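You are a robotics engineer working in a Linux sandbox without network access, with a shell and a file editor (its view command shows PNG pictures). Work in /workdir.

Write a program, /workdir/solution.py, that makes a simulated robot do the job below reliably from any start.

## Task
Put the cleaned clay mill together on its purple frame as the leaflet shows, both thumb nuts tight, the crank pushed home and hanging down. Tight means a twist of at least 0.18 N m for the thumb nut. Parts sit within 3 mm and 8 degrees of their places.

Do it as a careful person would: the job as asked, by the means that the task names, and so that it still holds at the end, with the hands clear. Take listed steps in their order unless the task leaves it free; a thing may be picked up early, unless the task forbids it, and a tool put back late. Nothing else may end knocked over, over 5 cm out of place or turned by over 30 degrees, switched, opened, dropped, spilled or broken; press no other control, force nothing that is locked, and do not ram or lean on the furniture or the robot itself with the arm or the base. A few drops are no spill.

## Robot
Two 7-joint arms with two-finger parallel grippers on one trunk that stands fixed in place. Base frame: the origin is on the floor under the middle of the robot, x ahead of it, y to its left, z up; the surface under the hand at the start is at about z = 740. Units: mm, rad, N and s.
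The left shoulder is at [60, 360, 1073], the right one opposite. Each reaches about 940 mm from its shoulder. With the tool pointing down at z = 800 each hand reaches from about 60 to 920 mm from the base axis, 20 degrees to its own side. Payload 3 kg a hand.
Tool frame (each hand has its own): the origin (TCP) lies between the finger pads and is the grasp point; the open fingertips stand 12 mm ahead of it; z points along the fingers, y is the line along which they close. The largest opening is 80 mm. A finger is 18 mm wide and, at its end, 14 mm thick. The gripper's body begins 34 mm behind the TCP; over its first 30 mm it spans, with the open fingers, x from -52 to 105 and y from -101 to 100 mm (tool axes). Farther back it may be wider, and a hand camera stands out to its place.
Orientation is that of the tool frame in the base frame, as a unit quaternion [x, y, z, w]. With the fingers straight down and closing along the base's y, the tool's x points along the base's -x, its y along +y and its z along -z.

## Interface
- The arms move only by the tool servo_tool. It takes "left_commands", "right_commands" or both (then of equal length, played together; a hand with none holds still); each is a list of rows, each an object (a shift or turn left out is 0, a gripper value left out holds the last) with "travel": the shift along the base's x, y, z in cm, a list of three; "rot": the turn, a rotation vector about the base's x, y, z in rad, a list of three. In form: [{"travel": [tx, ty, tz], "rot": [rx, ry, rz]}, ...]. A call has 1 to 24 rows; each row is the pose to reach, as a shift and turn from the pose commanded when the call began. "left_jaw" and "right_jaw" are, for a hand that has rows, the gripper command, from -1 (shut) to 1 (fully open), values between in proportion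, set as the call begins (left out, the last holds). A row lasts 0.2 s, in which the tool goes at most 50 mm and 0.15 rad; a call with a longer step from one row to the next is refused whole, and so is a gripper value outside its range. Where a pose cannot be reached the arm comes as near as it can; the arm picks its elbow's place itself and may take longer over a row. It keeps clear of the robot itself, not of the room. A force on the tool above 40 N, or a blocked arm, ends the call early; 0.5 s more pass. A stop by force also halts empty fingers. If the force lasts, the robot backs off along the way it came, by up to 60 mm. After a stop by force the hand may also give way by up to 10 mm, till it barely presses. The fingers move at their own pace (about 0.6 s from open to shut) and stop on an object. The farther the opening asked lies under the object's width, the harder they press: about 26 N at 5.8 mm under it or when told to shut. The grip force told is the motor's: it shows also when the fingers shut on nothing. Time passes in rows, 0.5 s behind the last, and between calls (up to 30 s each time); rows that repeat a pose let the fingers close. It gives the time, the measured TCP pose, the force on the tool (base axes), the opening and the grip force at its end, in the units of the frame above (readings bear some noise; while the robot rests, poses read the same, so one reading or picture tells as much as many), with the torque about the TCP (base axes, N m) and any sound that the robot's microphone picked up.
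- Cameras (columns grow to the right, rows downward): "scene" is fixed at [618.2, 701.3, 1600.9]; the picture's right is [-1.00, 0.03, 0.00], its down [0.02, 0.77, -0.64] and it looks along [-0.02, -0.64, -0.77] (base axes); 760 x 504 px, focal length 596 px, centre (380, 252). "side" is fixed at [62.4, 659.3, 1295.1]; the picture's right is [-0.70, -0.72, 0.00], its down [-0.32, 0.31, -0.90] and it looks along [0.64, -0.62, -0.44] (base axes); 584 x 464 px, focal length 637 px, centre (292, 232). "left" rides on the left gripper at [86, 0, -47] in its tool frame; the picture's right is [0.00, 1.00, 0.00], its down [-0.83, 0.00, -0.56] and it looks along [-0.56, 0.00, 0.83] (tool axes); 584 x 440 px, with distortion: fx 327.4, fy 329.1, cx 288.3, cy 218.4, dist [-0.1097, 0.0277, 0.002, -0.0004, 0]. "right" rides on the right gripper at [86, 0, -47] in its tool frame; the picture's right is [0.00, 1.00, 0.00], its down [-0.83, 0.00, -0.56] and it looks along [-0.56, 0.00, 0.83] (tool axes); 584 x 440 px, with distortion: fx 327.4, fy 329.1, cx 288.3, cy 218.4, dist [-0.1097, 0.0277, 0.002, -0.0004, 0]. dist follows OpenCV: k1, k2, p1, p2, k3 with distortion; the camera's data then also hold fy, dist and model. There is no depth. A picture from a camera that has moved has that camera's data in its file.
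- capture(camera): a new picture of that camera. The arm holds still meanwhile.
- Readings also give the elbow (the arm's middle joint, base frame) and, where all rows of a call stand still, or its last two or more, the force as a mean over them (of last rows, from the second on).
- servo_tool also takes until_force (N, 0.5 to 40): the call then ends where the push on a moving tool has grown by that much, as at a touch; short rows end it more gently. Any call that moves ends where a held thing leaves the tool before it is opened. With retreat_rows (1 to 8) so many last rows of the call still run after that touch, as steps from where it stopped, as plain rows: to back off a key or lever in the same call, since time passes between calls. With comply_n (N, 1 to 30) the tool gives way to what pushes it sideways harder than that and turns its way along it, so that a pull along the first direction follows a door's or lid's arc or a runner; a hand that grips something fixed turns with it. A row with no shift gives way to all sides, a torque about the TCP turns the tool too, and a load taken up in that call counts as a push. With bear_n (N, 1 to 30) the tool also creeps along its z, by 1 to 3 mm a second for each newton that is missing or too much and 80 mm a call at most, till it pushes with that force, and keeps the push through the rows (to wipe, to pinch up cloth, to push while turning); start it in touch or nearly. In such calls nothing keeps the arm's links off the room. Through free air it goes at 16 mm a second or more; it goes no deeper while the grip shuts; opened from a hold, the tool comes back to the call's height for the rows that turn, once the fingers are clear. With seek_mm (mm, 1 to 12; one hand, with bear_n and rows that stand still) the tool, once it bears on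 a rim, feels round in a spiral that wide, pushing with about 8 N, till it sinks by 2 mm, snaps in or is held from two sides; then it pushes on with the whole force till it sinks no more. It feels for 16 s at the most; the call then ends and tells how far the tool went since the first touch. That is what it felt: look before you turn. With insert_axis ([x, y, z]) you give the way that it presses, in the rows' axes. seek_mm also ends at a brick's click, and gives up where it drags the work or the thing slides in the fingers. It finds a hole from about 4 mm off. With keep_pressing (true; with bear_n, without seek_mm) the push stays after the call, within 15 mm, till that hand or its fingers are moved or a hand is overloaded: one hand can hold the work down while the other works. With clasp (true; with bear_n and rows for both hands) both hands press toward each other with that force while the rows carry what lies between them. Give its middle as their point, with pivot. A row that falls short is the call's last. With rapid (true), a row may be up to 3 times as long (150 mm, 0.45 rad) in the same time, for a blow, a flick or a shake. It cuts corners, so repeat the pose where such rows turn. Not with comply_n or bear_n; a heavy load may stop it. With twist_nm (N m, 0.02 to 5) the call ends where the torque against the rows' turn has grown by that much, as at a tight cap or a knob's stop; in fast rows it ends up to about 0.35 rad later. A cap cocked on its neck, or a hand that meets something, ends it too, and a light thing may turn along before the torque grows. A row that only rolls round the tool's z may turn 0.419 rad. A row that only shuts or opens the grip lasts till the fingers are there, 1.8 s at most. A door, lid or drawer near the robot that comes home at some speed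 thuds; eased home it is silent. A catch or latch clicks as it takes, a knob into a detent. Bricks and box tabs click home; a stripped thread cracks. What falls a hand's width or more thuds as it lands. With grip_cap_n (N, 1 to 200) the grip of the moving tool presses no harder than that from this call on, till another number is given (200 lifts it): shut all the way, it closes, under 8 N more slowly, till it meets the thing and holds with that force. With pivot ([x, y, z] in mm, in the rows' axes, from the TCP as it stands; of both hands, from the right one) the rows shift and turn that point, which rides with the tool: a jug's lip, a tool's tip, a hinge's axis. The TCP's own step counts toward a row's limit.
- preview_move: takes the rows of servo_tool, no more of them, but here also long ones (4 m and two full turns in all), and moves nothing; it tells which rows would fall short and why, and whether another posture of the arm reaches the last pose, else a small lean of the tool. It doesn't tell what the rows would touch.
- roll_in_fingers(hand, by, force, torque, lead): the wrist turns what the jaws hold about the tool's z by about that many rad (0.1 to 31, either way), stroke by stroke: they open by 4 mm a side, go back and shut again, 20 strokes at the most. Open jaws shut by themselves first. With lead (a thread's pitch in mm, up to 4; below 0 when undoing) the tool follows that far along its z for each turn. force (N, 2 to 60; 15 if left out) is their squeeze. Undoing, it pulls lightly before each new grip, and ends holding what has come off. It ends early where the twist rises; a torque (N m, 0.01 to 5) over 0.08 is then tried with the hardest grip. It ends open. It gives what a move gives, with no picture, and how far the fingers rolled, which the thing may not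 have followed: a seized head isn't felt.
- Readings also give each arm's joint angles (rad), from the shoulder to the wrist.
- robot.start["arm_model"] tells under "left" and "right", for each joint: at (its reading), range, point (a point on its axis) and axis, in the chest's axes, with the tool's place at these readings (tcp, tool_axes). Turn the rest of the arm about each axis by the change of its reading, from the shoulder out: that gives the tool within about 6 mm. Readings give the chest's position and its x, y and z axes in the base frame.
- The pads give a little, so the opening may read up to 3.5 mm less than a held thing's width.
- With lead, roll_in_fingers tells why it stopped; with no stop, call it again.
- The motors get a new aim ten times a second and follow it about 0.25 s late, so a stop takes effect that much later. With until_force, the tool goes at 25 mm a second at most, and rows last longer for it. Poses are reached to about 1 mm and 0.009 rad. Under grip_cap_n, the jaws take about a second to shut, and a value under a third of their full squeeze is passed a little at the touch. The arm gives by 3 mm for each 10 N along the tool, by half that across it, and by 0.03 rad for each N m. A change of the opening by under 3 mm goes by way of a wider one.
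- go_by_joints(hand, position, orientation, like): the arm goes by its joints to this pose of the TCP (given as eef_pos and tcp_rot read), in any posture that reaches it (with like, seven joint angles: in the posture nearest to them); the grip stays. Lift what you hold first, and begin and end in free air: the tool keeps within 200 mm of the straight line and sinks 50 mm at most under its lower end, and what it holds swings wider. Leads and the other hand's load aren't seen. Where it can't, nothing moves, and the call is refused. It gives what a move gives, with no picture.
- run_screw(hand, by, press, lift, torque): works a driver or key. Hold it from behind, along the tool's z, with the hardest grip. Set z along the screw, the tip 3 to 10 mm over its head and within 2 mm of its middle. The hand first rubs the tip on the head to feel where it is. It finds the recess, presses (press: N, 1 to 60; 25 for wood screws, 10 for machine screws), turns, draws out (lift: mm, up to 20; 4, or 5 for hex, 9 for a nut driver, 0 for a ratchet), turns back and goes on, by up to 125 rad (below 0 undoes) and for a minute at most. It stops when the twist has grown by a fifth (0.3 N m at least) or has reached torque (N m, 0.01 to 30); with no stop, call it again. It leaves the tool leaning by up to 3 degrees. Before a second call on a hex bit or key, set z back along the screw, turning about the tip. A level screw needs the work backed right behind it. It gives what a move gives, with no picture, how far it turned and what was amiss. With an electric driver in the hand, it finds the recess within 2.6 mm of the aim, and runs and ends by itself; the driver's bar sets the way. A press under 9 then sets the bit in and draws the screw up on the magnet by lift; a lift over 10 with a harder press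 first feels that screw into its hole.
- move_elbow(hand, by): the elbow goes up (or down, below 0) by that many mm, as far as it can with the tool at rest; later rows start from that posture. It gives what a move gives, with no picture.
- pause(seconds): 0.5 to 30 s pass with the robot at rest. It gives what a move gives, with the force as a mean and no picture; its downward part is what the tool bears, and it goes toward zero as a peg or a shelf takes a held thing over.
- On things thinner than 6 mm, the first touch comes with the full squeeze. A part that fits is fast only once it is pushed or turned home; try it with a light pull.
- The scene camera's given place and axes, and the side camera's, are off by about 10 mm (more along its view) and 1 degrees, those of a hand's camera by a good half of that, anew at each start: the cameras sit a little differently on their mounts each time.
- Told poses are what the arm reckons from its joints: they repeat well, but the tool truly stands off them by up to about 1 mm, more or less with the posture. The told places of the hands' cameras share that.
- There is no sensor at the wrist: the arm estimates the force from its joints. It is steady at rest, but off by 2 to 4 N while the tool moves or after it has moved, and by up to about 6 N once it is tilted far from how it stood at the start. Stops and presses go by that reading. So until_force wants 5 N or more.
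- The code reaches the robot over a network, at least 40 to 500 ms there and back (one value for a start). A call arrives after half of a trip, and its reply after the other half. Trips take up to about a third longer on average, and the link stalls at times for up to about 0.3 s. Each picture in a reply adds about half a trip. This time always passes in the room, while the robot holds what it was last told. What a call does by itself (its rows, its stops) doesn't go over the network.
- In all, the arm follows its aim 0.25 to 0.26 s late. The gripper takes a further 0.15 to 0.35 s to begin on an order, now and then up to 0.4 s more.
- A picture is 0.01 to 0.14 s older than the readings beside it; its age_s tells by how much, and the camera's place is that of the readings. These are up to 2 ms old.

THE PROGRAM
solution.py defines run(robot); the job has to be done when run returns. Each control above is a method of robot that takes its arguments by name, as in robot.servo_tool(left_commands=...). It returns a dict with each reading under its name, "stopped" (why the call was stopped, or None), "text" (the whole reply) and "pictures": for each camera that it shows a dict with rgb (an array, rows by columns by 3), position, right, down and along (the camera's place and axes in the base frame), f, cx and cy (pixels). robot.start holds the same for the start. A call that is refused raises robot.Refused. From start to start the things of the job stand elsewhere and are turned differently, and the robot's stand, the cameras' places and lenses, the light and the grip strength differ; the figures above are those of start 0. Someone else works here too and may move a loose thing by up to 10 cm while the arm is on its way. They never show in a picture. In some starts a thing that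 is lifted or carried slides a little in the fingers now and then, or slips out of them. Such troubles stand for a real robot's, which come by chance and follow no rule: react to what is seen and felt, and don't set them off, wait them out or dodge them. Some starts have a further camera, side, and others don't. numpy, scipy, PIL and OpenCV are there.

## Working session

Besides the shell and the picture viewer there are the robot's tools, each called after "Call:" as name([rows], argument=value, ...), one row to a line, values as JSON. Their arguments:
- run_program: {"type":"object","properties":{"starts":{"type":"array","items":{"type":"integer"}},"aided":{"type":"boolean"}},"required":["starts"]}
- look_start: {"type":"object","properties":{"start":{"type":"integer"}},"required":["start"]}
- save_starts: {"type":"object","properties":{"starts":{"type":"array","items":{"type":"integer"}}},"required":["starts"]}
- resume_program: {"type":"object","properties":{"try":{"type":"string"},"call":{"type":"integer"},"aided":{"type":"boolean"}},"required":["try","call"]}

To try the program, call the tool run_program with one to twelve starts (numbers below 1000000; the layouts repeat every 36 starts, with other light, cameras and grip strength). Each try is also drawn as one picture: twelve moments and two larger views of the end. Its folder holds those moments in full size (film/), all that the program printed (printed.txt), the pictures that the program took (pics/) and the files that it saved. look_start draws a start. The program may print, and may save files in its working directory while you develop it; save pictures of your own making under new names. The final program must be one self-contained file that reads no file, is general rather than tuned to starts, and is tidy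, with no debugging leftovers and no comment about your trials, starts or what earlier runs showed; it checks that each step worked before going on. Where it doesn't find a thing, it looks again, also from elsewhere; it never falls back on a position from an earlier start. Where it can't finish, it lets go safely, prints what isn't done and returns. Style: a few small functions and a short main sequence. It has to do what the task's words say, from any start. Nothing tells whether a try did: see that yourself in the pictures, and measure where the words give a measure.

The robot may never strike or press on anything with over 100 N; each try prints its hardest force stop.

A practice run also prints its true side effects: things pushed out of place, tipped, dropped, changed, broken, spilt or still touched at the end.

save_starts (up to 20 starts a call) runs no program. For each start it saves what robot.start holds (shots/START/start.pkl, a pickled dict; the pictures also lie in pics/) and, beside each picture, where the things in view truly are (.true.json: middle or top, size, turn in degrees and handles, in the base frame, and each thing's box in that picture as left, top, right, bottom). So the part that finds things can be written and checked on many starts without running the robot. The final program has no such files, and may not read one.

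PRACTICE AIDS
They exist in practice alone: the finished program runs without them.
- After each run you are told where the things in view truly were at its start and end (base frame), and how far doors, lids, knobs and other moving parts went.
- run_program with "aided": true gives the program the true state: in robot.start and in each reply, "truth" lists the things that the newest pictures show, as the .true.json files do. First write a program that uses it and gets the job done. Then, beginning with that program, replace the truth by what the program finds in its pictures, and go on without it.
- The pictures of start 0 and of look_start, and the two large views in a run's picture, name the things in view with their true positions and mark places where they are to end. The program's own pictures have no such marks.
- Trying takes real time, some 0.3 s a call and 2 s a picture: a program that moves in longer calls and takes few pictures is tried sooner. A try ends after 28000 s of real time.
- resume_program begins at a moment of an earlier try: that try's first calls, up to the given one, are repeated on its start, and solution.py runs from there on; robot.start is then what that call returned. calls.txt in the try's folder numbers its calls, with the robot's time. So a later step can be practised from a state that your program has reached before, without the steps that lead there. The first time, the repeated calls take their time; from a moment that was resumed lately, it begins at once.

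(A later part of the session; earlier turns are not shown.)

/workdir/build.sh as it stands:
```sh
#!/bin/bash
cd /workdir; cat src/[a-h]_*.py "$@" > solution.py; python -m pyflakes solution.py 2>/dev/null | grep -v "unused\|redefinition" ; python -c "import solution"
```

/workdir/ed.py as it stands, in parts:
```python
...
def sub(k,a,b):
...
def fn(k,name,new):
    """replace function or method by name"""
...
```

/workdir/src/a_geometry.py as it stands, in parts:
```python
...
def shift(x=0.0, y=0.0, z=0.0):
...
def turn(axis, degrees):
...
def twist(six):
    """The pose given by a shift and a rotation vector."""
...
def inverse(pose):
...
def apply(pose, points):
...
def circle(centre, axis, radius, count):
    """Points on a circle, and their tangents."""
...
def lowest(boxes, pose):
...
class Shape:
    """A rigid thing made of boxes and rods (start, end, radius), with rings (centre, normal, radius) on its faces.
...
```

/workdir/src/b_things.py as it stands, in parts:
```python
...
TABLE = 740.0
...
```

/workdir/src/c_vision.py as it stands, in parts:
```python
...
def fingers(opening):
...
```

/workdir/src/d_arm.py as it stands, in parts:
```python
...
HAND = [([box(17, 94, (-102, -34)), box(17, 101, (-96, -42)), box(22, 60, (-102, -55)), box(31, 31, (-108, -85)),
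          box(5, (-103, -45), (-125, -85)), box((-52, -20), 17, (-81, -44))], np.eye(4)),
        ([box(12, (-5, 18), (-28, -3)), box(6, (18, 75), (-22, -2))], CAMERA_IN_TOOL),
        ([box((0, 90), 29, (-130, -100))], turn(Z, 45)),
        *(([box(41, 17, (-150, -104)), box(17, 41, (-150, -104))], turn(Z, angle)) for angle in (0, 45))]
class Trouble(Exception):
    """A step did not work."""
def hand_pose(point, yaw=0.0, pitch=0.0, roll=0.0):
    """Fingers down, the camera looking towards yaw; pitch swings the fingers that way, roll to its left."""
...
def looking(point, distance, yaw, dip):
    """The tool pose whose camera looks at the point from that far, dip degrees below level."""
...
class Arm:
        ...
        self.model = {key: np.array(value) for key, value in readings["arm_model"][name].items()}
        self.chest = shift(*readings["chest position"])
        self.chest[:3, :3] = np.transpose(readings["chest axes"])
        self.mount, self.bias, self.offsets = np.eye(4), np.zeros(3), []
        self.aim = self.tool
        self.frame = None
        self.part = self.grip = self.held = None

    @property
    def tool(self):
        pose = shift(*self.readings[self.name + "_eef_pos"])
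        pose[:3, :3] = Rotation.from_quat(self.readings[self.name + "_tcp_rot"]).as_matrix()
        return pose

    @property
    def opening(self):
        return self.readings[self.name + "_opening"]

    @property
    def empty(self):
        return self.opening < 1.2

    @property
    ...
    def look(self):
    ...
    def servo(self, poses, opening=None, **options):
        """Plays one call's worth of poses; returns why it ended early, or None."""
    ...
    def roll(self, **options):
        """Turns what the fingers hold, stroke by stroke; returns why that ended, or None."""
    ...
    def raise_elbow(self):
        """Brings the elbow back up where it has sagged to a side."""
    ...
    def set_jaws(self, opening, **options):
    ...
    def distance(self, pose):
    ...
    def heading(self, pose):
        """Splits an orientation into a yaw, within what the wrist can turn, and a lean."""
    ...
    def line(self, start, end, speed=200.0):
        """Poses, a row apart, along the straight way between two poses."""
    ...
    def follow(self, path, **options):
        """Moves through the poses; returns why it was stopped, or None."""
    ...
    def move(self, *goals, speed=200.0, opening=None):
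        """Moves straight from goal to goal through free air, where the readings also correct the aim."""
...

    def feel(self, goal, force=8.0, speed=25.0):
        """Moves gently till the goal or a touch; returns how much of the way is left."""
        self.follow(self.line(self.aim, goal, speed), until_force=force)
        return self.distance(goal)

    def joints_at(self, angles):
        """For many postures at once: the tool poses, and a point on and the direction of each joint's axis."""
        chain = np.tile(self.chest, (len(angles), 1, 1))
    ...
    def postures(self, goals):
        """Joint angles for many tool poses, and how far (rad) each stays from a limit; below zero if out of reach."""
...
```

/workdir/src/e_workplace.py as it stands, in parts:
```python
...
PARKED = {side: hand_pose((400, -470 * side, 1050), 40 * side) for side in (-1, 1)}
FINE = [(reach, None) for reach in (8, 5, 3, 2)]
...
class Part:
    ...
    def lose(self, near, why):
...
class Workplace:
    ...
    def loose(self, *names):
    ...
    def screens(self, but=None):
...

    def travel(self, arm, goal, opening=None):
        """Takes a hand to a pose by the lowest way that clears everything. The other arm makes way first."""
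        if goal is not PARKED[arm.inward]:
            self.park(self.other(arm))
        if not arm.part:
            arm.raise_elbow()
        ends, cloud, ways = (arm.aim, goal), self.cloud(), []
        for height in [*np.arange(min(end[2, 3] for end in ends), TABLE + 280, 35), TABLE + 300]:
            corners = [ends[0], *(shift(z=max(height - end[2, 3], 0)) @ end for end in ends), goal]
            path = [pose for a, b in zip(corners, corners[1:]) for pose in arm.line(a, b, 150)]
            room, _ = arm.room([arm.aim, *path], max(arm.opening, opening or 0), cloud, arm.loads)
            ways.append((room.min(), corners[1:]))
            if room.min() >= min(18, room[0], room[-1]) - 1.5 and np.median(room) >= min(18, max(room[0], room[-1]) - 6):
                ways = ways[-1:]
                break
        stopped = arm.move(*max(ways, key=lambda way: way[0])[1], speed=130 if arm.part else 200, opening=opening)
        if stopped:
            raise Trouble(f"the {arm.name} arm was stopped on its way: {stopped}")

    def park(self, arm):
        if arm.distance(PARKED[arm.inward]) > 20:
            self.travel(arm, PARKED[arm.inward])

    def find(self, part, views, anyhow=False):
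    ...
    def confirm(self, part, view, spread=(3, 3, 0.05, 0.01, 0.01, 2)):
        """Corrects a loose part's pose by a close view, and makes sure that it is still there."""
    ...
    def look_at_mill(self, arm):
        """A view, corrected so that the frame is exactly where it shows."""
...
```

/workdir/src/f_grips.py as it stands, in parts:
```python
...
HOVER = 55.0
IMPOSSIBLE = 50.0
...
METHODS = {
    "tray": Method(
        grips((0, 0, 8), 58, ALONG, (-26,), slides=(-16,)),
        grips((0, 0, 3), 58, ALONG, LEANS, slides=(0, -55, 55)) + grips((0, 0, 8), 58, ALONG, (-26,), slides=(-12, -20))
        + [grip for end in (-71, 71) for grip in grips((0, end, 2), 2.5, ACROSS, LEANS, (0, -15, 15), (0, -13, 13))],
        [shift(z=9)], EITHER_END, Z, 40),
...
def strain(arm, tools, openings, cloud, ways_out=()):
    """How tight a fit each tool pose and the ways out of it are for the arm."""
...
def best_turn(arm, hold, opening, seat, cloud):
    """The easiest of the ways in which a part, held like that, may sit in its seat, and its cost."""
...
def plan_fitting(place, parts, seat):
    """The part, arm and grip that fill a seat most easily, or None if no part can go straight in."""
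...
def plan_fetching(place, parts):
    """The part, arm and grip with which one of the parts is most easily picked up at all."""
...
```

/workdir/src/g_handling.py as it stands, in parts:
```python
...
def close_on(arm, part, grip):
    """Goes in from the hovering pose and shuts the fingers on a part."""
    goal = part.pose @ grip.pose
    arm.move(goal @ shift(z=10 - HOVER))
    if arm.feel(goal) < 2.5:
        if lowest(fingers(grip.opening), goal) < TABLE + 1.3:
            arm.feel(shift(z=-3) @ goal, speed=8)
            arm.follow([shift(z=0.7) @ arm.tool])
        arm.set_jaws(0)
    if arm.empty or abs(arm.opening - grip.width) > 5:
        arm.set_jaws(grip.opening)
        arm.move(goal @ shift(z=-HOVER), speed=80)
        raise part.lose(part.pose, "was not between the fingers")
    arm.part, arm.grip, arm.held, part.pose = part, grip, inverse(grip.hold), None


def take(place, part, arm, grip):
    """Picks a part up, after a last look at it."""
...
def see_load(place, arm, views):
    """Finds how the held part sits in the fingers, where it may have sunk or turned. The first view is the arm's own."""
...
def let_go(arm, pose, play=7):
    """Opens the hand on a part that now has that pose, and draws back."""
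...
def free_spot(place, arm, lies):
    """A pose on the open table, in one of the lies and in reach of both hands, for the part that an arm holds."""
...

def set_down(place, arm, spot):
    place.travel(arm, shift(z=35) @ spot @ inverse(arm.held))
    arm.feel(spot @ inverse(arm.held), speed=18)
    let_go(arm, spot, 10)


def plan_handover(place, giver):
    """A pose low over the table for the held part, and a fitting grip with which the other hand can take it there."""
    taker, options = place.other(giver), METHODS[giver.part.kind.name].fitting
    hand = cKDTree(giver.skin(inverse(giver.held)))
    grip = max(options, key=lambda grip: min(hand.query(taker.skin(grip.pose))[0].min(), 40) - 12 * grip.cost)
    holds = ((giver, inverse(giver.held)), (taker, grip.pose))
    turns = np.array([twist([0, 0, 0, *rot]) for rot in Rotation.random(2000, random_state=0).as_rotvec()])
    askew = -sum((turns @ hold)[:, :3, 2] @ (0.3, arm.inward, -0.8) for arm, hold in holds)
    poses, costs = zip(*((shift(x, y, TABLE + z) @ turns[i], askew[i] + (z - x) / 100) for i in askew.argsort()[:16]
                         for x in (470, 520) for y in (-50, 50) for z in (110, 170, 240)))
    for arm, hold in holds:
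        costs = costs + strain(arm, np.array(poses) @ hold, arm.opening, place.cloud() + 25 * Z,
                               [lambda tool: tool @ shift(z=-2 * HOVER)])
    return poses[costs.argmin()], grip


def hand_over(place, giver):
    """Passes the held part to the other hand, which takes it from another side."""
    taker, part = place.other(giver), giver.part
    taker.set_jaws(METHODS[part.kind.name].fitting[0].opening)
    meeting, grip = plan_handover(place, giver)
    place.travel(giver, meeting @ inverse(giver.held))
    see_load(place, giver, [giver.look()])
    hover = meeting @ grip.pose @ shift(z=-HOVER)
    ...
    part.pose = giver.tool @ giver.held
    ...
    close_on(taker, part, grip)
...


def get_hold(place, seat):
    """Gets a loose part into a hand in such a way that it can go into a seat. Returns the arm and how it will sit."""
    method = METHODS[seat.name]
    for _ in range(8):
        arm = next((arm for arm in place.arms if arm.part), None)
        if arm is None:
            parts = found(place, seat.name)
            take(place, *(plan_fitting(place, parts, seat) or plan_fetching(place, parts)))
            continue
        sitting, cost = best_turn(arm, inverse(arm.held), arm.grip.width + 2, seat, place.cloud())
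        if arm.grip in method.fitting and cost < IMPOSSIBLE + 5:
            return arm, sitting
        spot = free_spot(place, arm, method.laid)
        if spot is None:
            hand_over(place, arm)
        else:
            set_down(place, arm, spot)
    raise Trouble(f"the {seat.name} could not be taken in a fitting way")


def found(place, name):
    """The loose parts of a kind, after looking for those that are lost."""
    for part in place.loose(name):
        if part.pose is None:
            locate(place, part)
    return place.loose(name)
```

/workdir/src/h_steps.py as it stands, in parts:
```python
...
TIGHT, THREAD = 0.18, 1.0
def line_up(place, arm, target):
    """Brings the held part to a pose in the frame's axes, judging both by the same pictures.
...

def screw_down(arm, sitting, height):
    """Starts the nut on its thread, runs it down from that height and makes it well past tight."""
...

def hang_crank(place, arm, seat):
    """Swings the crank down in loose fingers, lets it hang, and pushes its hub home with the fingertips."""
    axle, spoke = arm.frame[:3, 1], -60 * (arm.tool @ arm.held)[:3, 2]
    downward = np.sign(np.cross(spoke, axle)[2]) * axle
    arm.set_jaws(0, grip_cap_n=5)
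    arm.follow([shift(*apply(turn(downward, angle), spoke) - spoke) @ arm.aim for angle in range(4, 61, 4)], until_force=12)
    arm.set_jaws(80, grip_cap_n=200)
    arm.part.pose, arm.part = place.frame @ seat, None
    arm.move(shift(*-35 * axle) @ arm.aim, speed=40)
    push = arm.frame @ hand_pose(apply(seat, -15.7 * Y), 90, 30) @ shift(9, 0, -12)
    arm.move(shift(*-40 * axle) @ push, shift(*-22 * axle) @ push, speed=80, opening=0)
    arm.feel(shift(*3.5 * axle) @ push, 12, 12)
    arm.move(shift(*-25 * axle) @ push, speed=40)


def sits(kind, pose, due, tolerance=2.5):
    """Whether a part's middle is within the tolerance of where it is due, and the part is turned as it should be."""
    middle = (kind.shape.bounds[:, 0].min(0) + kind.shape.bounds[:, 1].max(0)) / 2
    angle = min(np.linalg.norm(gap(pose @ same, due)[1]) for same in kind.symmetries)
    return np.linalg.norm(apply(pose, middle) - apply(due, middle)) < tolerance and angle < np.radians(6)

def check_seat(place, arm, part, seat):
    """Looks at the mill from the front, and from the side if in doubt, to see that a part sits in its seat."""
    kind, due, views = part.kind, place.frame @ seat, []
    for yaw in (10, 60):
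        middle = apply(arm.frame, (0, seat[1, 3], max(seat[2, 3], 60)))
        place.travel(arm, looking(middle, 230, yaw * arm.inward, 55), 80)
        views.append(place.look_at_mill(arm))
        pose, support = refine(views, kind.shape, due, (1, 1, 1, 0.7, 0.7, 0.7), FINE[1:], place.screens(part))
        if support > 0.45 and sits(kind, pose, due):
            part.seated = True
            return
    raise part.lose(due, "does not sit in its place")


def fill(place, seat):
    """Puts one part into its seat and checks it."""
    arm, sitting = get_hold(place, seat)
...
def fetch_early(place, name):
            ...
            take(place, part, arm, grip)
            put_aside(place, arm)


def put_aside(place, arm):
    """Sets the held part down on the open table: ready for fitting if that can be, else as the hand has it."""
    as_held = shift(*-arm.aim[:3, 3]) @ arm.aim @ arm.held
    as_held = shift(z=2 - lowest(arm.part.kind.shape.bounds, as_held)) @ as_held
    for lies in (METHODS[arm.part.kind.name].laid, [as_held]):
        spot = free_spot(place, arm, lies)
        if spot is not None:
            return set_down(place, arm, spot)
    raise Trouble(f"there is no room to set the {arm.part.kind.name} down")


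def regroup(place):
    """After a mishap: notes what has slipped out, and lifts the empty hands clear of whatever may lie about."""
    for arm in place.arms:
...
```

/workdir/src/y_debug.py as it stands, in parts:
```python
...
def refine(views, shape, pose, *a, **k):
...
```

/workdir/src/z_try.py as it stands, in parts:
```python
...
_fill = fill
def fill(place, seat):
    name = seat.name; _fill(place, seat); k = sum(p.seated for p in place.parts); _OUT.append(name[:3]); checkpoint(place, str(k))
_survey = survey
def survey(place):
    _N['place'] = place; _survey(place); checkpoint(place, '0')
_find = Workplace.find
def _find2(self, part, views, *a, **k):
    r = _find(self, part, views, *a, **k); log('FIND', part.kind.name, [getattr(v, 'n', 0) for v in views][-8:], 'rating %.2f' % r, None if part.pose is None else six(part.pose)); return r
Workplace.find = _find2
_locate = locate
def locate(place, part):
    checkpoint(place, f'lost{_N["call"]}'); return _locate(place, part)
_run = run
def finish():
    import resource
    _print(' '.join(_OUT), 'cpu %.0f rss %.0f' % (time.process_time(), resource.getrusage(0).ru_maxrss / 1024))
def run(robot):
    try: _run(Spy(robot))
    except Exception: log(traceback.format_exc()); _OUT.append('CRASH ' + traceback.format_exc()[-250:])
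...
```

```bash
cd /workdir && python - <<'E'
from ed import *
fn('d','feel','''
    def feel(self, goal, force=8.0, speed=25.0):
        """Moves gently till the goal, or till a touch that a second try bears out; returns how much of the way is left."""
        if self.follow(self.line(self.aim, goal, speed), until_force=force) and self.distance(goal) > 2:
            self.follow(self.line(self.aim, goal, 12), until_force=force + 2)
        return self.distance(goal)
''')
sub('d','''    @property
    def empty(self):''','''    @property
    def torque(self):
        """About the vertical."""
        return self.readings[self.name + "_wrist_torque"][2]

    @property
    def empty(self):''')
fn('e','travel','''
    def travel(self, arm, goal, opening=None):
        """Takes a hand to a pose by the lowest way that clears everything. The other arm, if empty, makes way first."""
        other, cloud, ways = self.other(arm), self.cloud(), []
        if other.part:
            cloud = np.vstack([cloud, other.skin(other.tool), apply(other.tool @ other.held, other.part.kind.shape.skin)])
        elif goal is not PARKED[arm.inward]:
            self.park(other)
        if not arm.part:
            arm.raise_elbow()
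        ends = arm.aim, goal
        for height in [*np.arange(min(end[2, 3] for end in ends), TABLE + 280, 35), TABLE + 300]:
            corners = [ends[0], *(shift(z=max(height - end[2, 3], 0)) @ end for end in ends), goal]
            path = [pose for a, b in zip(corners, corners[1:]) for pose in arm.line(a, b, 150)]
            room, _ = arm.room([arm.aim, *path], max(arm.opening, opening or 0), cloud, arm.loads)
            ways.append((room.min(), corners[1:]))
            if room.min() >= min(18, room[0], room[-1]) - 1.5 and np.median(room) >= min(18, max(room[0], room[-1]) - 6):
                ways = ways[-1:]
                break
        stopped = arm.move(*max(ways, key=lambda way: way[0])[1], speed=130 if arm.part else 200, opening=opening)
        if stopped:
            raise Trouble(f"the {arm.name} arm was stopped on its way: {stopped}")
''')
sub('g','''            arm.feel(shift(z=-3) @ goal, speed=8)
''','''            arm.follow(arm.line(arm.aim, shift(z=-3) @ goal, 8), until_force=8)
''')
fn('g','plan_handover','''
def plan_handover(place, giver):
    """A pose low over the table for the held part and a fitting grip for the other hand there, or None."""
    taker, options = place.other(giver), METHODS[giver.part.kind.name].fitting
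    hand = cKDTree(giver.skin(inverse(giver.held)))
    apart, grip = max(((hand.query(taker.skin(grip.pose, grip.opening))[0].min(), grip) for grip in options),
                      key=lambda one: min(one[0], 40) - 12 * one[1].cost)
    holds = ((giver, inverse(giver.held), giver.opening), (taker, grip.pose, grip.opening))
    turns = np.array([twist([0, 0, 0, *rot]) for rot in Rotation.random(2000, random_state=0).as_rotvec()])
    askew = -sum((turns @ hold)[:, :3, 2] @ (0.3, arm.inward, -0.8) for arm, hold, _ in holds)
    poses, costs = zip(*((shift(x, y, TABLE + z) @ turns[i], askew[i] + (z - x) / 100) for i in askew.argsort()[:16]
                         for x in (470, 520) for y in (-50, 50) for z in (110, 170, 240)))
    strains = sum(strain(arm, np.array(poses) @ hold, opening, place.cloud() + 25 * Z,
                         [lambda tool: tool @ shift(z=-2 * HOVER)]) for arm, hold, opening in holds)
    best = np.argmin(strains + costs)
    return (poses[best], grip) if apart > 4 and strains[best] < IMPOSSIBLE else None
''')
fn('g','hand_over','''
def hand_over(place, giver, meeting, grip):
    """Passes the held part to the other hand, which takes it from another side."""
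    taker, part = place.other(giver), giver.part
    hover = meeting @ grip.pose @ shift(z=-HOVER)
    place.travel(giver, meeting @ inverse(giver.held))
    see_load(place, giver, [giver.look()])
    stopped = giver.move(meeting @ inverse(giver.held), speed=60)
    place.travel(taker, hover @ shift(z=-HOVER), grip.opening)
    if stopped or taker.feel(hover) > 3 or giver.empty:
        raise Trouble(f"the hands could not meet to pass the {part.kind.name}")
    part.pose = giver.tool @ giver.held
    place.confirm(part, taker.look(), (3, 3, 3, 2, 2, 2))
    close_on(taker, part, grip)
    giver.set_jaws(giver.grip.opening)
    giver.part = None
    giver.move(giver.aim @ shift(z=-30), shift(y=-120 * giver.inward) @ giver.aim @ shift(z=-50), speed=100)
    see_load(place, taker, [taker.look()])
''')
fn('d','skin','''
    def skin(self, tool, opening=None):
        """Points on the hand and wrist at a tool pose."""
        wrist = Shape(fingers(opening or self.opening), [(-150 * Z, -250 * Z, 52)])
        return apply(tool, np.vstack([wrist.skin] + [apply(pose, Shape(boxes, pitch=99).skin) for boxes, pose in HAND]))
''')
fn('g','get_hold','''
def get_hold(place, seat):
    """Gets a loose part into a hand in such a way that it can go into a seat. Returns the arm and how it will sit."""
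    method = METHODS[seat.name]
    for _ in range(8):
        arm = next((arm for arm in place.arms if arm.part), None)
        if arm is None:
            parts = found(place, seat.name)
            take(place, *(plan_fitting(place, parts, seat) or plan_fetching(place, parts)))
            continue
        sitting, cost = best_turn(arm, inverse(arm.held), arm.grip.width + 2, seat, place.cloud())
        if arm.grip in method.fitting and cost < IMPOSSIBLE + 5:
            return arm, sitting
        handover = plan_handover(place, arm) if seat.name != "tray" and free_spot(place, arm, method.laid) is None else None
        if handover:
            hand_over(place, arm, *handover)
        else:
            put_aside(place, arm)
    raise Trouble(f"the {seat.name} could not be taken in a fitting way")
''')
fn('g','found','''
def found(place, name):
    """The parts of a kind that lie about, after looking for those that are lost."""
    parts = [part for part in place.loose(name) if all(part is not arm.part for arm in place.arms)]
    for part in parts:
        if part.pose is None:
            locate(place, part)
    return parts
''')
fn('h','put_aside','')
fn('g','set_down','''
def put_aside(place, arm):
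    """Sets the held part down on the open table: ready for fitting if that can be, else as the hand has it."""
    as_held = shift(*-(arm.aim @ arm.held)[:3, 3]) @ arm.aim @ arm.held
    as_held = shift(z=2 - lowest(arm.part.kind.shape.bounds, as_held)) @ as_held
    for lies in (METHODS[arm.part.kind.name].laid, [as_held]):
        spot = free_spot(place, arm, lies)
        if spot is not None:
            place.travel(arm, shift(z=35) @ spot @ inverse(arm.held))
            arm.feel(spot @ inverse(arm.held), speed=18)
            return let_go(arm, spot, 10)
    raise Trouble(f"there is no room to set the {arm.part.kind.name} down")
''')
fn('h','insert','''
def insert(place, arm, sitting, seat):
    """Eases the held part into its seat. It circles a little at the mouth, so that no end stays caught on a rim."""
    kind, method = arm.part.kind, METHODS[seat.name]
    watchers = line_up(place, arm, shift(*method.entry * method.out) @ sitting)
    if best_turn(arm, inverse(arm.held), arm.grip.width + 2, seat, place.cloud())[1] > IMPOSSIBLE + 5:
        raise Trouble(f"the {kind.name} has slid too far in the fingers")
    entry, held, out = arm.aim, arm.held, arm.frame[:3, :3] @ method.out
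    sway = np.tile(circle(0, out, 1.1, 7)[0], (3, 1)) * np.minimum(np.arange(20, -1, -1) / 3, 1)[:, None]
    caught = arm.follow([shift(*side - depth * out) @ entry for side, depth in zip(sway, np.linspace(1.5, 7.5, 21))],
                        until_force=14)
    slotted = kind.name in ("roller", "scraper")
    if slotted:
        see_load(place, arm, [place.look_at_mill(watcher) for watcher in watchers])
        caught = caught or kind.shape.apart(held, arm.held) > 3.5
    if caught or arm.feel(shift(*(seat.release - method.entry) * out) @ entry, 8, 15) > (5 if slotted else 2.5):
        arm.move(entry, speed=30)
        raise Trouble(f"the {kind.name} did not go in")
''')
fn('h','wrench','''
def wrench(arm):
    """Turns the nut on in small steps with a hard grip, till its lobes begin to pry the fingers apart.

    Returns the twist at the end, as the drop of the reading when the fingers open: that is free of the reading's drift.
    """
    arm.set_jaws(0, grip_cap_n=32)
    narrowest, twists = arm.opening, [arm.torque] * 3
    while len(twists) < 38 and arm.opening < narrowest + 0.35 and np.mean(twists[-3:]) < twists[0] + 3 * TIGHT:
        arm.servo([arm.aim @ turn(Z, 1.6)] * 2)
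        narrowest = min(narrowest, arm.opening)
        twists.append(arm.torque)
    arm.set_jaws(38, grip_cap_n=200)
    return np.mean(twists[-3:]) - arm.torque
''')
fn('h','screw_down','''
def screw_down(place, arm, seat):
    """Starts the nut on its thread, runs it down and makes it well past tight."""
    grip, height = METHODS["nut"].fitting[0], seat.release + 0.7 if arm.part else 0
    down = arm.frame @ best_turn(arm, grip.hold, grip.opening, seat, place.cloud())[0] @ grip.hold
    if arm.part:
        down = shift(*(down - arm.aim)[:3, 3]) @ hand_pose(arm.aim[:3, 3], arm.heading(arm.aim)[0])
        arm.part.pose, arm.part = place.frame @ seat.pose, None
    else:
        place.travel(arm, shift(z=30) @ down, grip.opening)
        arm.feel(down)
    margins = itertools.chain((1.6, 1.5, 1.4), itertools.repeat(1.25))
    for stint in range(10):
        stopped = arm.roll(by=31 if stint and height else 3, force=15, torque=1.3 * TIGHT, lead=THREAD)
        height = max(height - THREAD * abs(arm.readings["fingers rolled"]) / (2 * np.pi), 0)
        arm.move(shift(z=height) @ down, speed=30)
        if stopped or not height:
            arm.move(arm.aim @ turn(Z, -10 - 17 * stint % 45))
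            if wrench(arm) > next(margins) * TIGHT:
                return arm.move(shift(z=50) @ arm.aim, speed=60)
    raise Trouble("the thumb nut does not get tight")
''')
fn('h','hang_crank','''
def hang_crank(place, arm, seat):
    """Swings the crank down in loose fingers, lets it hang, and pushes its hub home with the fingertips."""
    axle = arm.frame[:3, 1]
    push = arm.frame @ hand_pose(apply(seat.pose, -15.7 * Y), 90, 30) @ shift(9, 0, -12)
    if arm.part:
        spoke = -60 * (arm.tool @ arm.held)[:3, 2]
        swing = [turn(np.sign(np.cross(spoke, axle)[2]) * axle, angle) for angle in range(4, 61, 4)]
        arm.set_jaws(0, grip_cap_n=5)
        arm.follow([shift(*apply(swung, spoke) - spoke) @ arm.aim for swung in swing], until_force=12)
        arm.set_jaws(80, grip_cap_n=200)
        arm.part.pose, arm.part = place.frame @ seat.pose, None
        arm.move(shift(*-35 * axle) @ arm.aim, speed=40)
    else:
        place.travel(arm, shift(*-40 * axle) @ push)
    arm.move(shift(*-40 * axle) @ push, shift(*-22 * axle) @ push, speed=80, opening=0)
    arm.feel(shift(*3.5 * axle) @ push, 12, 12)
    arm.move(shift(*-25 * axle) @ push, speed=40)
''')
fn('h','check_seat','''
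def check_seat(place, arm, part, seat):
    """Looks at the mill, from more sides while in doubt, to see that a part sits in its seat."""
    kind, due, views = part.kind, place.frame @ seat, []
    middle = apply(place.frame, (0, seat[1, 3], max(seat[2, 3], 60)))
    for looker, yaw in itertools.product((arm, place.other(arm)), (10, 60)):
        stand = looking(middle, 230, yaw * looker.inward, 55)
        if looker.postures([stand])[1][0] > 0.15:
            place.travel(looker, stand, 80)
            views.append(place.look_at_mill(looker))
            pose, support = refine(views, kind.shape, due, (1, 1, 1, 0.7, 0.7, 0.7), FINE[1:], place.screens(part))
            if support > 0.5 - 0.05 * len(views) and sits(kind, pose, due):
                part.pose, part.seated = due, True
                return
    raise part.lose(due, "does not sit in its place")
''')
fn('h','fill','''
def fill(place, seat):
    """Puts a part into its seat, unless one is in already, makes it fast and checks it."""
    due, slack = place.frame @ seat.pose, {"nut": 7, "crank": 18}.get(seat.name, 2.5)
    part = next((part for part in found(place, seat.name) if sits(part.kind, part.pose, due, slack)), None)
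    arm = place.arms[int(seat.pose[1, 3] <= 0)]
    if part is None:
        arm, sitting = get_hold(place, seat)
        part = arm.part
        insert(place, arm, sitting, seat)
    if seat.name == "nut":
        screw_down(place, arm, seat)
    elif seat.name == "crank":
        hang_crank(place, arm, seat)
    elif arm.part:
        let_go(arm, due)
    check_seat(place, arm, part, seat.pose)
''')
E
./build.sh src/y_debug.py src/z_try.py
```

```text
(no output)
```

Call:
run_program(starts=[7,16,23,25,28,31,33,35], aided=true)

```text
start 7: the program ran to its end; ended at 302 s after 100 calls; force stops 0; side effects: none; picture: runs/018_start7/film.png
truly, at the start (base frame, mm): steel roller middle [755.0, 225.0, 763.0], turned 165.0 degrees; scraper plate middle [656.0, 253.0, 771.0], turned -105.0 degrees; bearing cover middle [856.0, -37.0, 745.0], turned -168.0 degrees; steel roller middle [810.0, 210.0, 763.0], turned -15.0 degrees; scraper plate middle [699.0, 241.0, 771.0], turned -105.0 degrees; bearing cover middle [831.0, -274.0, 745.0], turned -58.0 degrees; catch tray middle [818.0, -184.0, 749.0], turned 2.0 degrees; crank handle middle [597.0, -118.0, 749.0], turned -68.0 degrees; thumb nut middle [545.0, 238.0, 748.0], turned -32.0 degrees; thumb nut middle [444.0, -139.0, 748.0], turned -158.0 degrees; black daisy bead middle [675.0, -417.0, 759.0], turned 127.0 degrees; pink round bead middle [735.0, -394.0, 756.0], turned -159.0 degrees; silver end cap middle [675.0, -463.0, 756.0], turned 90.0 degrees; yellow drum bead middle [735.0, -440.0, 757.0], turned 164.0 degrees; pen blank middle [845.0, -405.0, 822.0], turned -90.0 degrees; bead board middle [705.0, -440.0, 748.0], turned -90.0 degrees
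truly, at the end (base frame, mm): steel roller middle [755.0, 225.0, 763.0], turned 165.0 degrees; scraper plate middle [656.0, 253.0, 771.0], turned -105.0 degrees; bearing cover middle [868.0, -38.0, 745.0], turned -169.0 degrees; steel roller middle [810.0, 210.0, 763.0], turned -15.0 degrees; scraper plate middle [699.0, 241.0, 771.0], turned -105.0 degrees; bearing cover middle [831.0, -274.0, 745.0], turned -58.0 degrees; catch tray middle [755.0, 0.0, 755.0], turned -90.0 degrees; crank handle middle [597.0, -118.0, 749.0], turned -68.0 degrees; thumb nut middle [545.0, 238.0, 748.0], turned -32.0 degrees; thumb nut middle [444.0, -139.0, 748.0], turned -158.0 degrees; silver end cap middle [675.0, -463.0, 756.0], turned 90.0 degrees; black daisy bead middle [675.0, -417.0, 759.0], turned 127.0 degrees; bead board middle [705.0, -440.0, 748.0], turned -90.0 degrees; purple round bead middle [735.0, -486.0, 757.0], turned 90.0 degrees; yellow drum bead middle [735.0, -440.0, 757.0], turned 164.0 degrees
tra [71 cover was not between fingers] [79 cover lies where no hand can get at it] [83 cover lies where no hand can get at it] [87 cover lies where no hand can get at it] [91 cover lies where no hand can get at it] [95 cover lies where no hand can get at it] [99 cover lies where no hand can get at it] [99 giving up: too many mishaps in one step. Not in place: cover, cover, roller, roller, crank, scraper, scraper, nut, nut] cpu 84 rss 282

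start 16: the program ran to its end; ended at 1079 s after 349 calls; force stops 0; side effects: none; picture: runs/018_start16/film.png
truly, at the start (base frame, mm): steel roller middle [703.0, 154.0, 763.0], turned 160.0 degrees; scraper plate middle [606.0, 189.0, 771.0], turned -110.0 degrees; bearing cover middle [396.0, -268.0, 745.0], turned -69.0 degrees; steel roller middle [757.0, 135.0, 763.0], turned -20.0 degrees; scraper plate middle [649.0, 173.0, 771.0], turned -110.0 degrees; bearing cover middle [780.0, -310.0, 745.0], turned 30.0 degrees; catch tray middle [944.0, -308.0, 749.0], turned 154.0 degrees; crank handle middle [621.0, -287.0, 749.0], turned -75.0 degrees; thumb nut middle [577.0, -55.0, 748.0], turned 77.0 degrees; thumb nut middle [587.0, -392.0, 748.0], turned 162.0 degrees; drying rest middle [682.0, 161.0, 750.0], turned -110.0 degrees
truly, at the end (base frame, mm): steel roller middle [692.0, -100.0, 831.0], turned 180.0 degrees; scraper plate middle [747.0, -99.0, 823.0], turned -90.0 degrees; bearing cover middle [705.0, -188.0, 851.0], turned -90.0 degrees; steel roller middle [719.0, -100.0, 831.0], turned 0.0 degrees; scraper plate middle [663.0, -100.0, 823.0], turned -90.0 degrees; bearing cover middle [705.0, -12.0, 851.0], turned -90.0 degrees; catch tray middle [705.0, -100.0, 755.0], turned -90.0 degrees; crank handle middle [692.0, -212.0, 800.0], turned -90.0 degrees; thumb nut middle [705.0, -12.0, 864.0], turned -151.0 degrees; thumb nut middle [705.0, -188.0, 864.0], turned 160.0 degrees; black daisy bead middle [625.0, -517.0, 759.0], turned 127.0 degrees; silver end cap middle [625.0, -563.0, 756.0], turned 90.0 degrees; bead board middle [655.0, -540.0, 748.0], turned -90.0 degrees; pink round bead middle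 [685.0, -494.0, 756.0], turned -159.0 degrees; yellow drum bead middle [685.0, -540.0, 757.0], turned 164.0 degrees; purple round bead middle [685.0, -586.0, 757.0], turned 90.0 degrees
tra rol rol scr scr cov cov nut nut cra cpu 68 rss 284

start 23: the program ran to its end; ended at 1097 s after 372 calls; force stops 0; side effects: none; picture: runs/018_start23/film.png
truly, at the start (base frame, mm): steel roller middle [727.0, 231.0, 763.0], turned -177.0 degrees; scraper plate middle [624.0, 226.0, 771.0], turned -87.0 degrees; bearing cover middle [793.0, -93.0, 745.0], turned 13.0 degrees; steel roller middle [784.0, 233.0, 763.0], turned 3.0 degrees; scraper plate middle [669.0, 228.0, 771.0], turned -87.0 degrees; bearing cover middle [758.0, -242.0, 745.0], turned 134.0 degrees; catch tray middle [880.0, -264.0, 749.0], turned -84.0 degrees; crank handle middle [499.0, -107.0, 749.0], turned -99.0 degrees; thumb nut middle [807.0, 103.0, 748.0], turned 142.0 degrees; thumb nut middle [546.0, 101.0, 748.0], turned -165.0 degrees; pink round bead middle [685.0, -394.0, 756.0], turned -159.0 degrees; black daisy bead middle [625.0, -417.0, 759.0], turned 127.0 degrees; drying rest middle [705.0, 230.0, 750.0], turned -87.0 degrees; pen blank middle [795.0, -405.0, 822.0], turned -90.0 degrees; yellow drum bead middle [685.0, -440.0, 757.0], turned 164.0 degrees; bead board middle [655.0, -440.0, 748.0], turned -90.0 degrees
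truly, at the end (base frame, mm): steel roller middle [719.0, 0.0, 831.0], turned 180.0 degrees; scraper plate middle [663.0, 0.0, 823.0], turned -90.0 degrees; bearing cover middle [705.0, -87.0, 851.0], turned -90.0 degrees; steel roller middle [692.0, 0.0, 831.0], turned 180.0 degrees; scraper plate middle [747.0, 0.0, 823.0], turned -90.0 degrees; bearing cover middle [705.0, 88.0, 851.0], turned 90.0 degrees; catch tray middle [705.0, 0.0, 755.0], turned 90.0 degrees; crank handle middle [690.0, -112.0, 800.0], turned -91.0 degrees; thumb nut middle [705.0, -88.0, 864.0], turned 106.0 degrees; thumb nut middle [705.0, 88.0, 864.0], turned 167.0 degrees; silver end cap middle [625.0, -463.0, 756.0], turned 90.0 degrees; black daisy bead middle [625.0, -417.0, 759.0], turned 127.0 degrees; bead board middle [655.0, -440.0, 748.0], turned -90.0 degrees; purple round bead middle [685.0, -486.0, 757.0], turned 90.0 degrees; yellow drum bead middle [685.0, -440.0, 757.0], turned 164.0 degrees; pink round bead middle [685.0, -394.0, 756.0], turned -159.0 degrees
tra rol rol scr scr cov cov nut nut cra cpu 84 rss 282

start 25: the program ran to its end; ended at 554 s after 227 calls; force stops 0; side effects: none; picture: runs/018_start25/film.png
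truly, at the start (base frame, mm): steel roller middle [727.0, 271.0, 763.0], turned 176.0 degrees; scraper plate middle [624.0, 278.0, 771.0], turned -94.0 degrees; bearing cover middle [576.0, -76.0, 745.0], turned 140.0 degrees; steel roller middle [783.0, 267.0, 763.0], turned -4.0 degrees; scraper plate middle [669.0, 275.0, 771.0], turned -94.0 degrees; bearing cover middle [717.0, -196.0, 745.0], turned 71.0 degrees; catch tray middle [927.0, -181.0, 749.0], turned -61.0 degrees; crank handle middle [639.0, -298.0, 749.0], turned -73.0 degrees; thumb nut middle [595.0, 69.0, 748.0], turned 152.0 degrees; thumb nut middle [511.0, 83.0, 748.0], turned 77.0 degrees; drying rest middle [704.0, 273.0, 750.0], turned -94.0 degrees; pink round bead middle [685.0, -394.0, 756.0], turned -159.0 degrees; pen blank middle [795.0, -405.0, 822.0], turned -90.0 degrees; black daisy bead middle [625.0, -417.0, 759.0], turned 127.0 degrees; leaflet middle [935.0, 139.0, 873.0], turned -88.0 degrees; yellow drum bead middle [685.0, -440.0, 757.0], turned 164.0 degrees
truly, at the end (base frame, mm): steel roller middle [719.0, 0.0, 831.0], turned -180.0 degrees; scraper plate middle [639.0, 300.0, 762.0], turned -98.0 degrees; bearing cover middle [576.0, -76.0, 745.0], turned 140.0 degrees; steel roller middle [692.0, 0.0, 831.0], turned 180.0 degrees; scraper plate middle [747.0, 0.0, 823.0], turned -90.0 degrees; bearing cover middle [717.0, -196.0, 745.0], turned 71.0 degrees; catch tray middle [705.0, 0.0, 755.0], turned 90.0 degrees; crank handle middle [639.0, -298.0, 749.0], turned -73.0 degrees; thumb nut middle [595.0, 69.0, 748.0], turned 152.0 degrees; thumb nut middle [511.0, 83.0, 748.0], turned 77.0 degrees; silver end cap middle [625.0, -463.0, 756.0], turned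 90.0 degrees; black daisy bead middle [625.0, -417.0, 759.0], turned 127.0 degrees; bead board middle [655.0, -440.0, 748.0], turned -90.0 degrees; purple round bead middle [685.0, -486.0, 757.0], turned 90.0 degrees; yellow drum bead middle [685.0, -440.0, 757.0], turned 164.0 degrees; pink round bead middle [685.0, -394.0, 756.0], turned -159.0 degrees
[35 tray is no longer where it was] tra rol rol scr [163 left arm was stopped on its way: stopped in row 8 (left hand): held thing left tool] [172 scraper lies where no hand can get at it] [181 scraper lies where no hand can get at it] [190 scraper lies where no hand can get at it] [201 scraper lies where no hand can get at it] [213 scraper lies where no hand can get at it] [225 scraper lies where no hand can get at it] [225 giving up: too many mishaps in one step. Not in place: cover, cover, crank, scraper, nut, nut] cpu 131 rss 285

start 28: the program ran to its end; ended at 315 s after 130 calls; force stops 0; side effects: none; picture: runs/018_start28/film.png
truly, at the start (base frame, mm): steel roller middle [655.0, 251.0, 763.0], turned 160.0 degrees; scraper plate middle [558.0, 285.0, 771.0], turned -110.0 degrees; bearing cover middle [455.0, -166.0, 745.0], turned 159.0 degrees; steel roller middle [709.0, 231.0, 763.0], turned -20.0 degrees; scraper plate middle [600.0, 270.0, 771.0], turned -110.0 degrees; bearing cover middle [556.0, -327.0, 745.0], turned -70.0 degrees; catch tray middle [892.0, -212.0, 749.0], turned -164.0 degrees; crank handle middle [584.0, -150.0, 749.0], turned -70.0 degrees; thumb nut middle [865.0, -69.0, 748.0], turned -149.0 degrees; thumb nut middle [584.0, -10.0, 748.0], turned 145.0 degrees; drying rest middle [634.0, 258.0, 750.0], turned -110.0 degrees; black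 daisy bead middle [625.0, -417.0, 759.0], turned 127.0 degrees; pink round bead middle [685.0, -394.0, 756.0], turned -159.0 degrees; silver end cap middle [625.0, -463.0, 756.0], turned 90.0 degrees; bead board middle [655.0, -440.0, 748.0], turned -90.0 degrees; yellow drum bead middle [685.0, -440.0, 757.0], turned 164.0 degrees
truly, at the end (base frame, mm): steel roller middle [655.0, 251.0, 763.0], turned 160.0 degrees; scraper plate middle [558.0, 285.0, 771.0], turned -110.0 degrees; bearing cover middle [455.0, -166.0, 745.0], turned 159.0 degrees; steel roller middle [709.0, 231.0, 763.0], turned -20.0 degrees; scraper plate middle [600.0, 270.0, 771.0], turned -110.0 degrees; bearing cover middle [556.0, -327.0, 745.0], turned -70.0 degrees; catch tray middle [705.0, 0.0, 755.0], turned -90.0 degrees; crank handle middle [584.0, -150.0, 749.0], turned -70.0 degrees; thumb nut middle [971.0, -131.0, 753.0], turned 58.0 degrees; thumb nut middle [584.0, -10.0, 748.0], turned 145.0 degrees; silver end cap middle [625.0, -463.0, 756.0], turned 90.0 degrees; black daisy bead middle [625.0, -417.0, 759.0], turned 127.0 degrees; bead board middle [655.0, -440.0, 748.0], turned -90.0 degrees; purple round bead middle [685.0, -486.0, 757.0], turned 90.0 degrees; yellow drum bead middle [685.0, -440.0, 757.0], turned 164.0 degrees; pink round bead middle [685.0, -394.0, 756.0], turned -159.0 degrees
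tra [62 right arm was stopped on its way: stopped in row 8 (right hand): held thing left tool] [80 nut lies where no hand can get at it] [87 nut lies where no hand can get at it] [96 nut lies where no hand can get at it] [105 nut lies where no hand can get at it] [116 nut lies where no hand can get at it] [128 nut lies where no hand can get at it] [128 giving up: too many mishaps in one step. Not in place: cover, cover, roller, roller, crank, scraper, scraper, nut, nut] cpu 77 rss 282

start 31: the program ran to its end; ended at 275 s after 113 calls; force stops 0; side effects: none; picture: runs/018_start31/film.png
truly, at the start (base frame, mm): steel roller middle [717.0, 246.0, 763.0], turned -173.0 degrees; scraper plate middle [615.0, 234.0, 771.0], turned -83.0 degrees; bearing cover middle [800.0, -26.0, 745.0], turned 179.0 degrees; steel roller middle [773.0, 253.0, 763.0], turned 7.0 degrees; scraper plate middle [659.0, 239.0, 771.0], turned -83.0 degrees; bearing cover middle [540.0, -138.0, 745.0], turned -101.0 degrees; catch tray middle [892.0, -186.0, 749.0], turned -160.0 degrees; crank handle middle [579.0, -259.0, 749.0], turned -106.0 degrees; thumb nut middle [457.0, 110.0, 748.0], turned -58.0 degrees; thumb nut middle [725.0, -325.0, 748.0], turned 21.0 degrees; pen blank middle [795.0, -405.0, 822.0], turned -90.0 degrees; pink round bead middle [685.0, -394.0, 756.0], turned -159.0 degrees; black daisy bead middle [625.0, -417.0, 759.0], turned 127.0 degrees; yellow drum bead middle [685.0, -440.0, 757.0], turned 164.0 degrees; drying rest middle [694.0, 244.0, 750.0], turned -83.0 degrees; bead board middle [655.0, -440.0, 748.0], turned -90.0 degrees
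truly, at the end (base frame, mm): steel roller middle [717.0, 246.0, 763.0], turned -173.0 degrees; scraper plate middle [615.0, 234.0, 771.0], turned -83.0 degrees; bearing cover middle [800.0, -26.0, 745.0], turned 179.0 degrees; steel roller middle [773.0, 253.0, 763.0], turned 7.0 degrees; scraper plate middle [659.0, 239.0, 771.0], turned -83.0 degrees; bearing cover middle [540.0, -138.0, 745.0], turned -101.0 degrees; catch tray middle [530.0, 0.0, 749.0], turned 60.0 degrees; crank handle middle [579.0, -259.0, 749.0], turned -106.0 degrees; thumb nut middle [457.0, 110.0, 748.0], turned -58.0 degrees; thumb nut middle [725.0, -325.0, 748.0], turned 21.0 degrees; silver end cap middle [625.0, -463.0, 756.0], turned 90.0 degrees; black daisy bead middle [625.0, -417.0, 759.0], turned 127.0 degrees; bead board middle [655.0, -440.0, 748.0], turned -90.0 degrees; purple round bead middle [685.0, -486.0, 757.0], turned 90.0 degrees; yellow drum bead middle [685.0, -440.0, 757.0], turned 164.0 degrees; pink round bead middle [685.0, -394.0, 756.0], turned -159.0 degrees
[58 tray has slid too far in fingers] [60 left arm was stopped on its way: stopped in row 17 (left hand): held thing left tool] [71 tray lies where no hand can get at it] [80 tray lies where no hand can get at it] [89 tray lies where no hand can get at it] [99 tray lies where no hand can get at it] [111 tray lies where no hand can get at it] [111 giving up: too many mishaps in one step. Not in place: tray, cover, cover, roller, roller, crank, scraper, scraper, nut,] cpu 58 rss 285

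start 33: the program ran to its end; ended at 1002 s after 345 calls; force stops 0; side effects: none; picture: runs/018_start33/film.png
truly, at the start (base frame, mm): steel roller middle [653.0, 223.0, 763.0], turned -156.0 degrees; scraper plate middle [559.0, 181.0, 771.0], turned -66.0 degrees; bearing cover middle [721.0, -169.0, 745.0], turned -27.0 degrees; steel roller middle [705.0, 246.0, 763.0], turned 24.0 degrees; scraper plate middle [600.0, 199.0, 771.0], turned -66.0 degrees; bearing cover middle [827.0, -195.0, 745.0], turned 142.0 degrees; catch tray middle [517.0, -16.0, 749.0], turned -14.0 degrees; crank handle middle [590.0, -215.0, 749.0], turned -127.0 degrees; thumb nut middle [795.0, 124.0, 748.0], turned -48.0 degrees; thumb nut middle [803.0, -52.0, 748.0], turned -67.0 degrees; drying rest middle [632.0, 213.0, 750.0], turned -66.0 degrees
truly, at the end (base frame, mm): steel roller middle [718.0, 0.0, 831.0], turned 0.0 degrees; scraper plate middle [663.0, 1.0, 823.0], turned -90.0 degrees; bearing cover middle [705.0, 88.0, 851.0], turned -90.0 degrees; steel roller middle [691.0, -1.0, 831.0], turned -180.0 degrees; scraper plate middle [747.0, -1.0, 823.0], turned -90.0 degrees; bearing cover middle [705.0, -88.0, 851.0], turned 90.0 degrees; catch tray middle [705.0, -1.0, 755.0], turned 90.0 degrees; crank handle middle [690.0, -112.0, 800.0], turned -90.0 degrees; thumb nut middle [705.0, -88.0, 864.0], turned -86.0 degrees; thumb nut middle [705.0, 88.0, 864.0], turned -49.0 degrees; silver end cap middle [625.0, -463.0, 756.0], turned 90.0 degrees; black daisy bead middle [625.0, -417.0, 759.0], turned 127.0 degrees; bead board middle [655.0, -440.0, 748.0], turned -90.0 degrees; purple round bead middle [685.0, -486.0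, 757.0], turned 90.0 degrees; yellow drum bead middle [685.0, -440.0, 757.0], turned 164.0 degrees; pink round bead middle [685.0, -394.0, 756.0], turned -159.0 degrees
tra rol rol scr scr [164 cover slipped out of fingers] cov cov nut nut cra cpu 75 rss 280

start 35: the program ran to its end; ended at 1018 s after 336 calls; force stops 0; side effects: none; picture: runs/018_start35/film.png
truly, at the start (base frame, mm): steel roller middle [718.0, 223.0, 763.0], turned 161.0 degrees; scraper plate middle [620.0, 257.0, 771.0], turned -109.0 degrees; bearing cover middle [580.0, -118.0, 745.0], turned -97.0 degrees; steel roller middle [772.0, 205.0, 763.0], turned -19.0 degrees; scraper plate middle [663.0, 242.0, 771.0], turned -109.0 degrees; bearing cover middle [544.0, 5.0, 745.0], turned 127.0 degrees; catch tray middle [860.0, -185.0, 749.0], turned -23.0 degrees; crank handle middle [585.0, -203.0, 749.0], turned -112.0 degrees; thumb nut middle [781.0, -25.0, 748.0], turned 161.0 degrees; thumb nut middle [689.0, -308.0, 748.0], turned 16.0 degrees; drying rest middle [696.0, 231.0, 750.0], turned -109.0 degrees; black daisy bead middle [625.0, -417.0, 759.0], turned 127.0 degrees; pink round bead middle [685.0, -394.0, 756.0], turned -159.0 degrees; bead board middle [655.0, -440.0, 748.0], turned -90.0 degrees; silver end cap middle [625.0, -463.0, 756.0], turned 90.0 degrees; yellow drum bead middle [685.0, -440.0, 757.0], turned 164.0 degrees
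truly, at the end (base frame, mm): steel roller middle [692.0, -1.0, 831.0], turned 180.0 degrees; scraper plate middle [663.0, 1.0, 823.0], turned -90.0 degrees; bearing cover middle [705.0, -88.0, 851.0], turned -90.0 degrees; steel roller middle [719.0, 1.0, 831.0], turned 0.0 degrees; scraper plate middle [747.0, 0.0, 823.0], turned -90.0 degrees; bearing cover middle [705.0, 88.0, 851.0], turned 90.0 degrees; catch tray middle [704.0, 0.0, 755.0], turned 90.0 degrees; crank handle middle [690.0, -112.0, 800.0], turned -91.0 degrees; thumb nut middle [705.0, 88.0, 864.0], turned -64.0 degrees; thumb nut middle [705.0, -88.0, 864.0], turned -105.0 degrees; silver end cap middle [625.0, -463.0, 756.0], turned 90.0 degrees; black daisy bead middle [625.0, -417.0, 759.0], turned 127.0 degrees; bead board middle [655.0, -440.0, 748.0], turned -90.0 degrees; purple round bead middle [685.0, -486.0, 757.0], turned 90.0 degrees; yellow drum bead middle [685.0, -440.0, 757.0], turned 164.0 degrees; pink round bead middle [685.0, -394.0, 756.0], turned -159.0 degrees
tra rol rol scr scr cov cov nut nut cra cpu 80 rss 281
```

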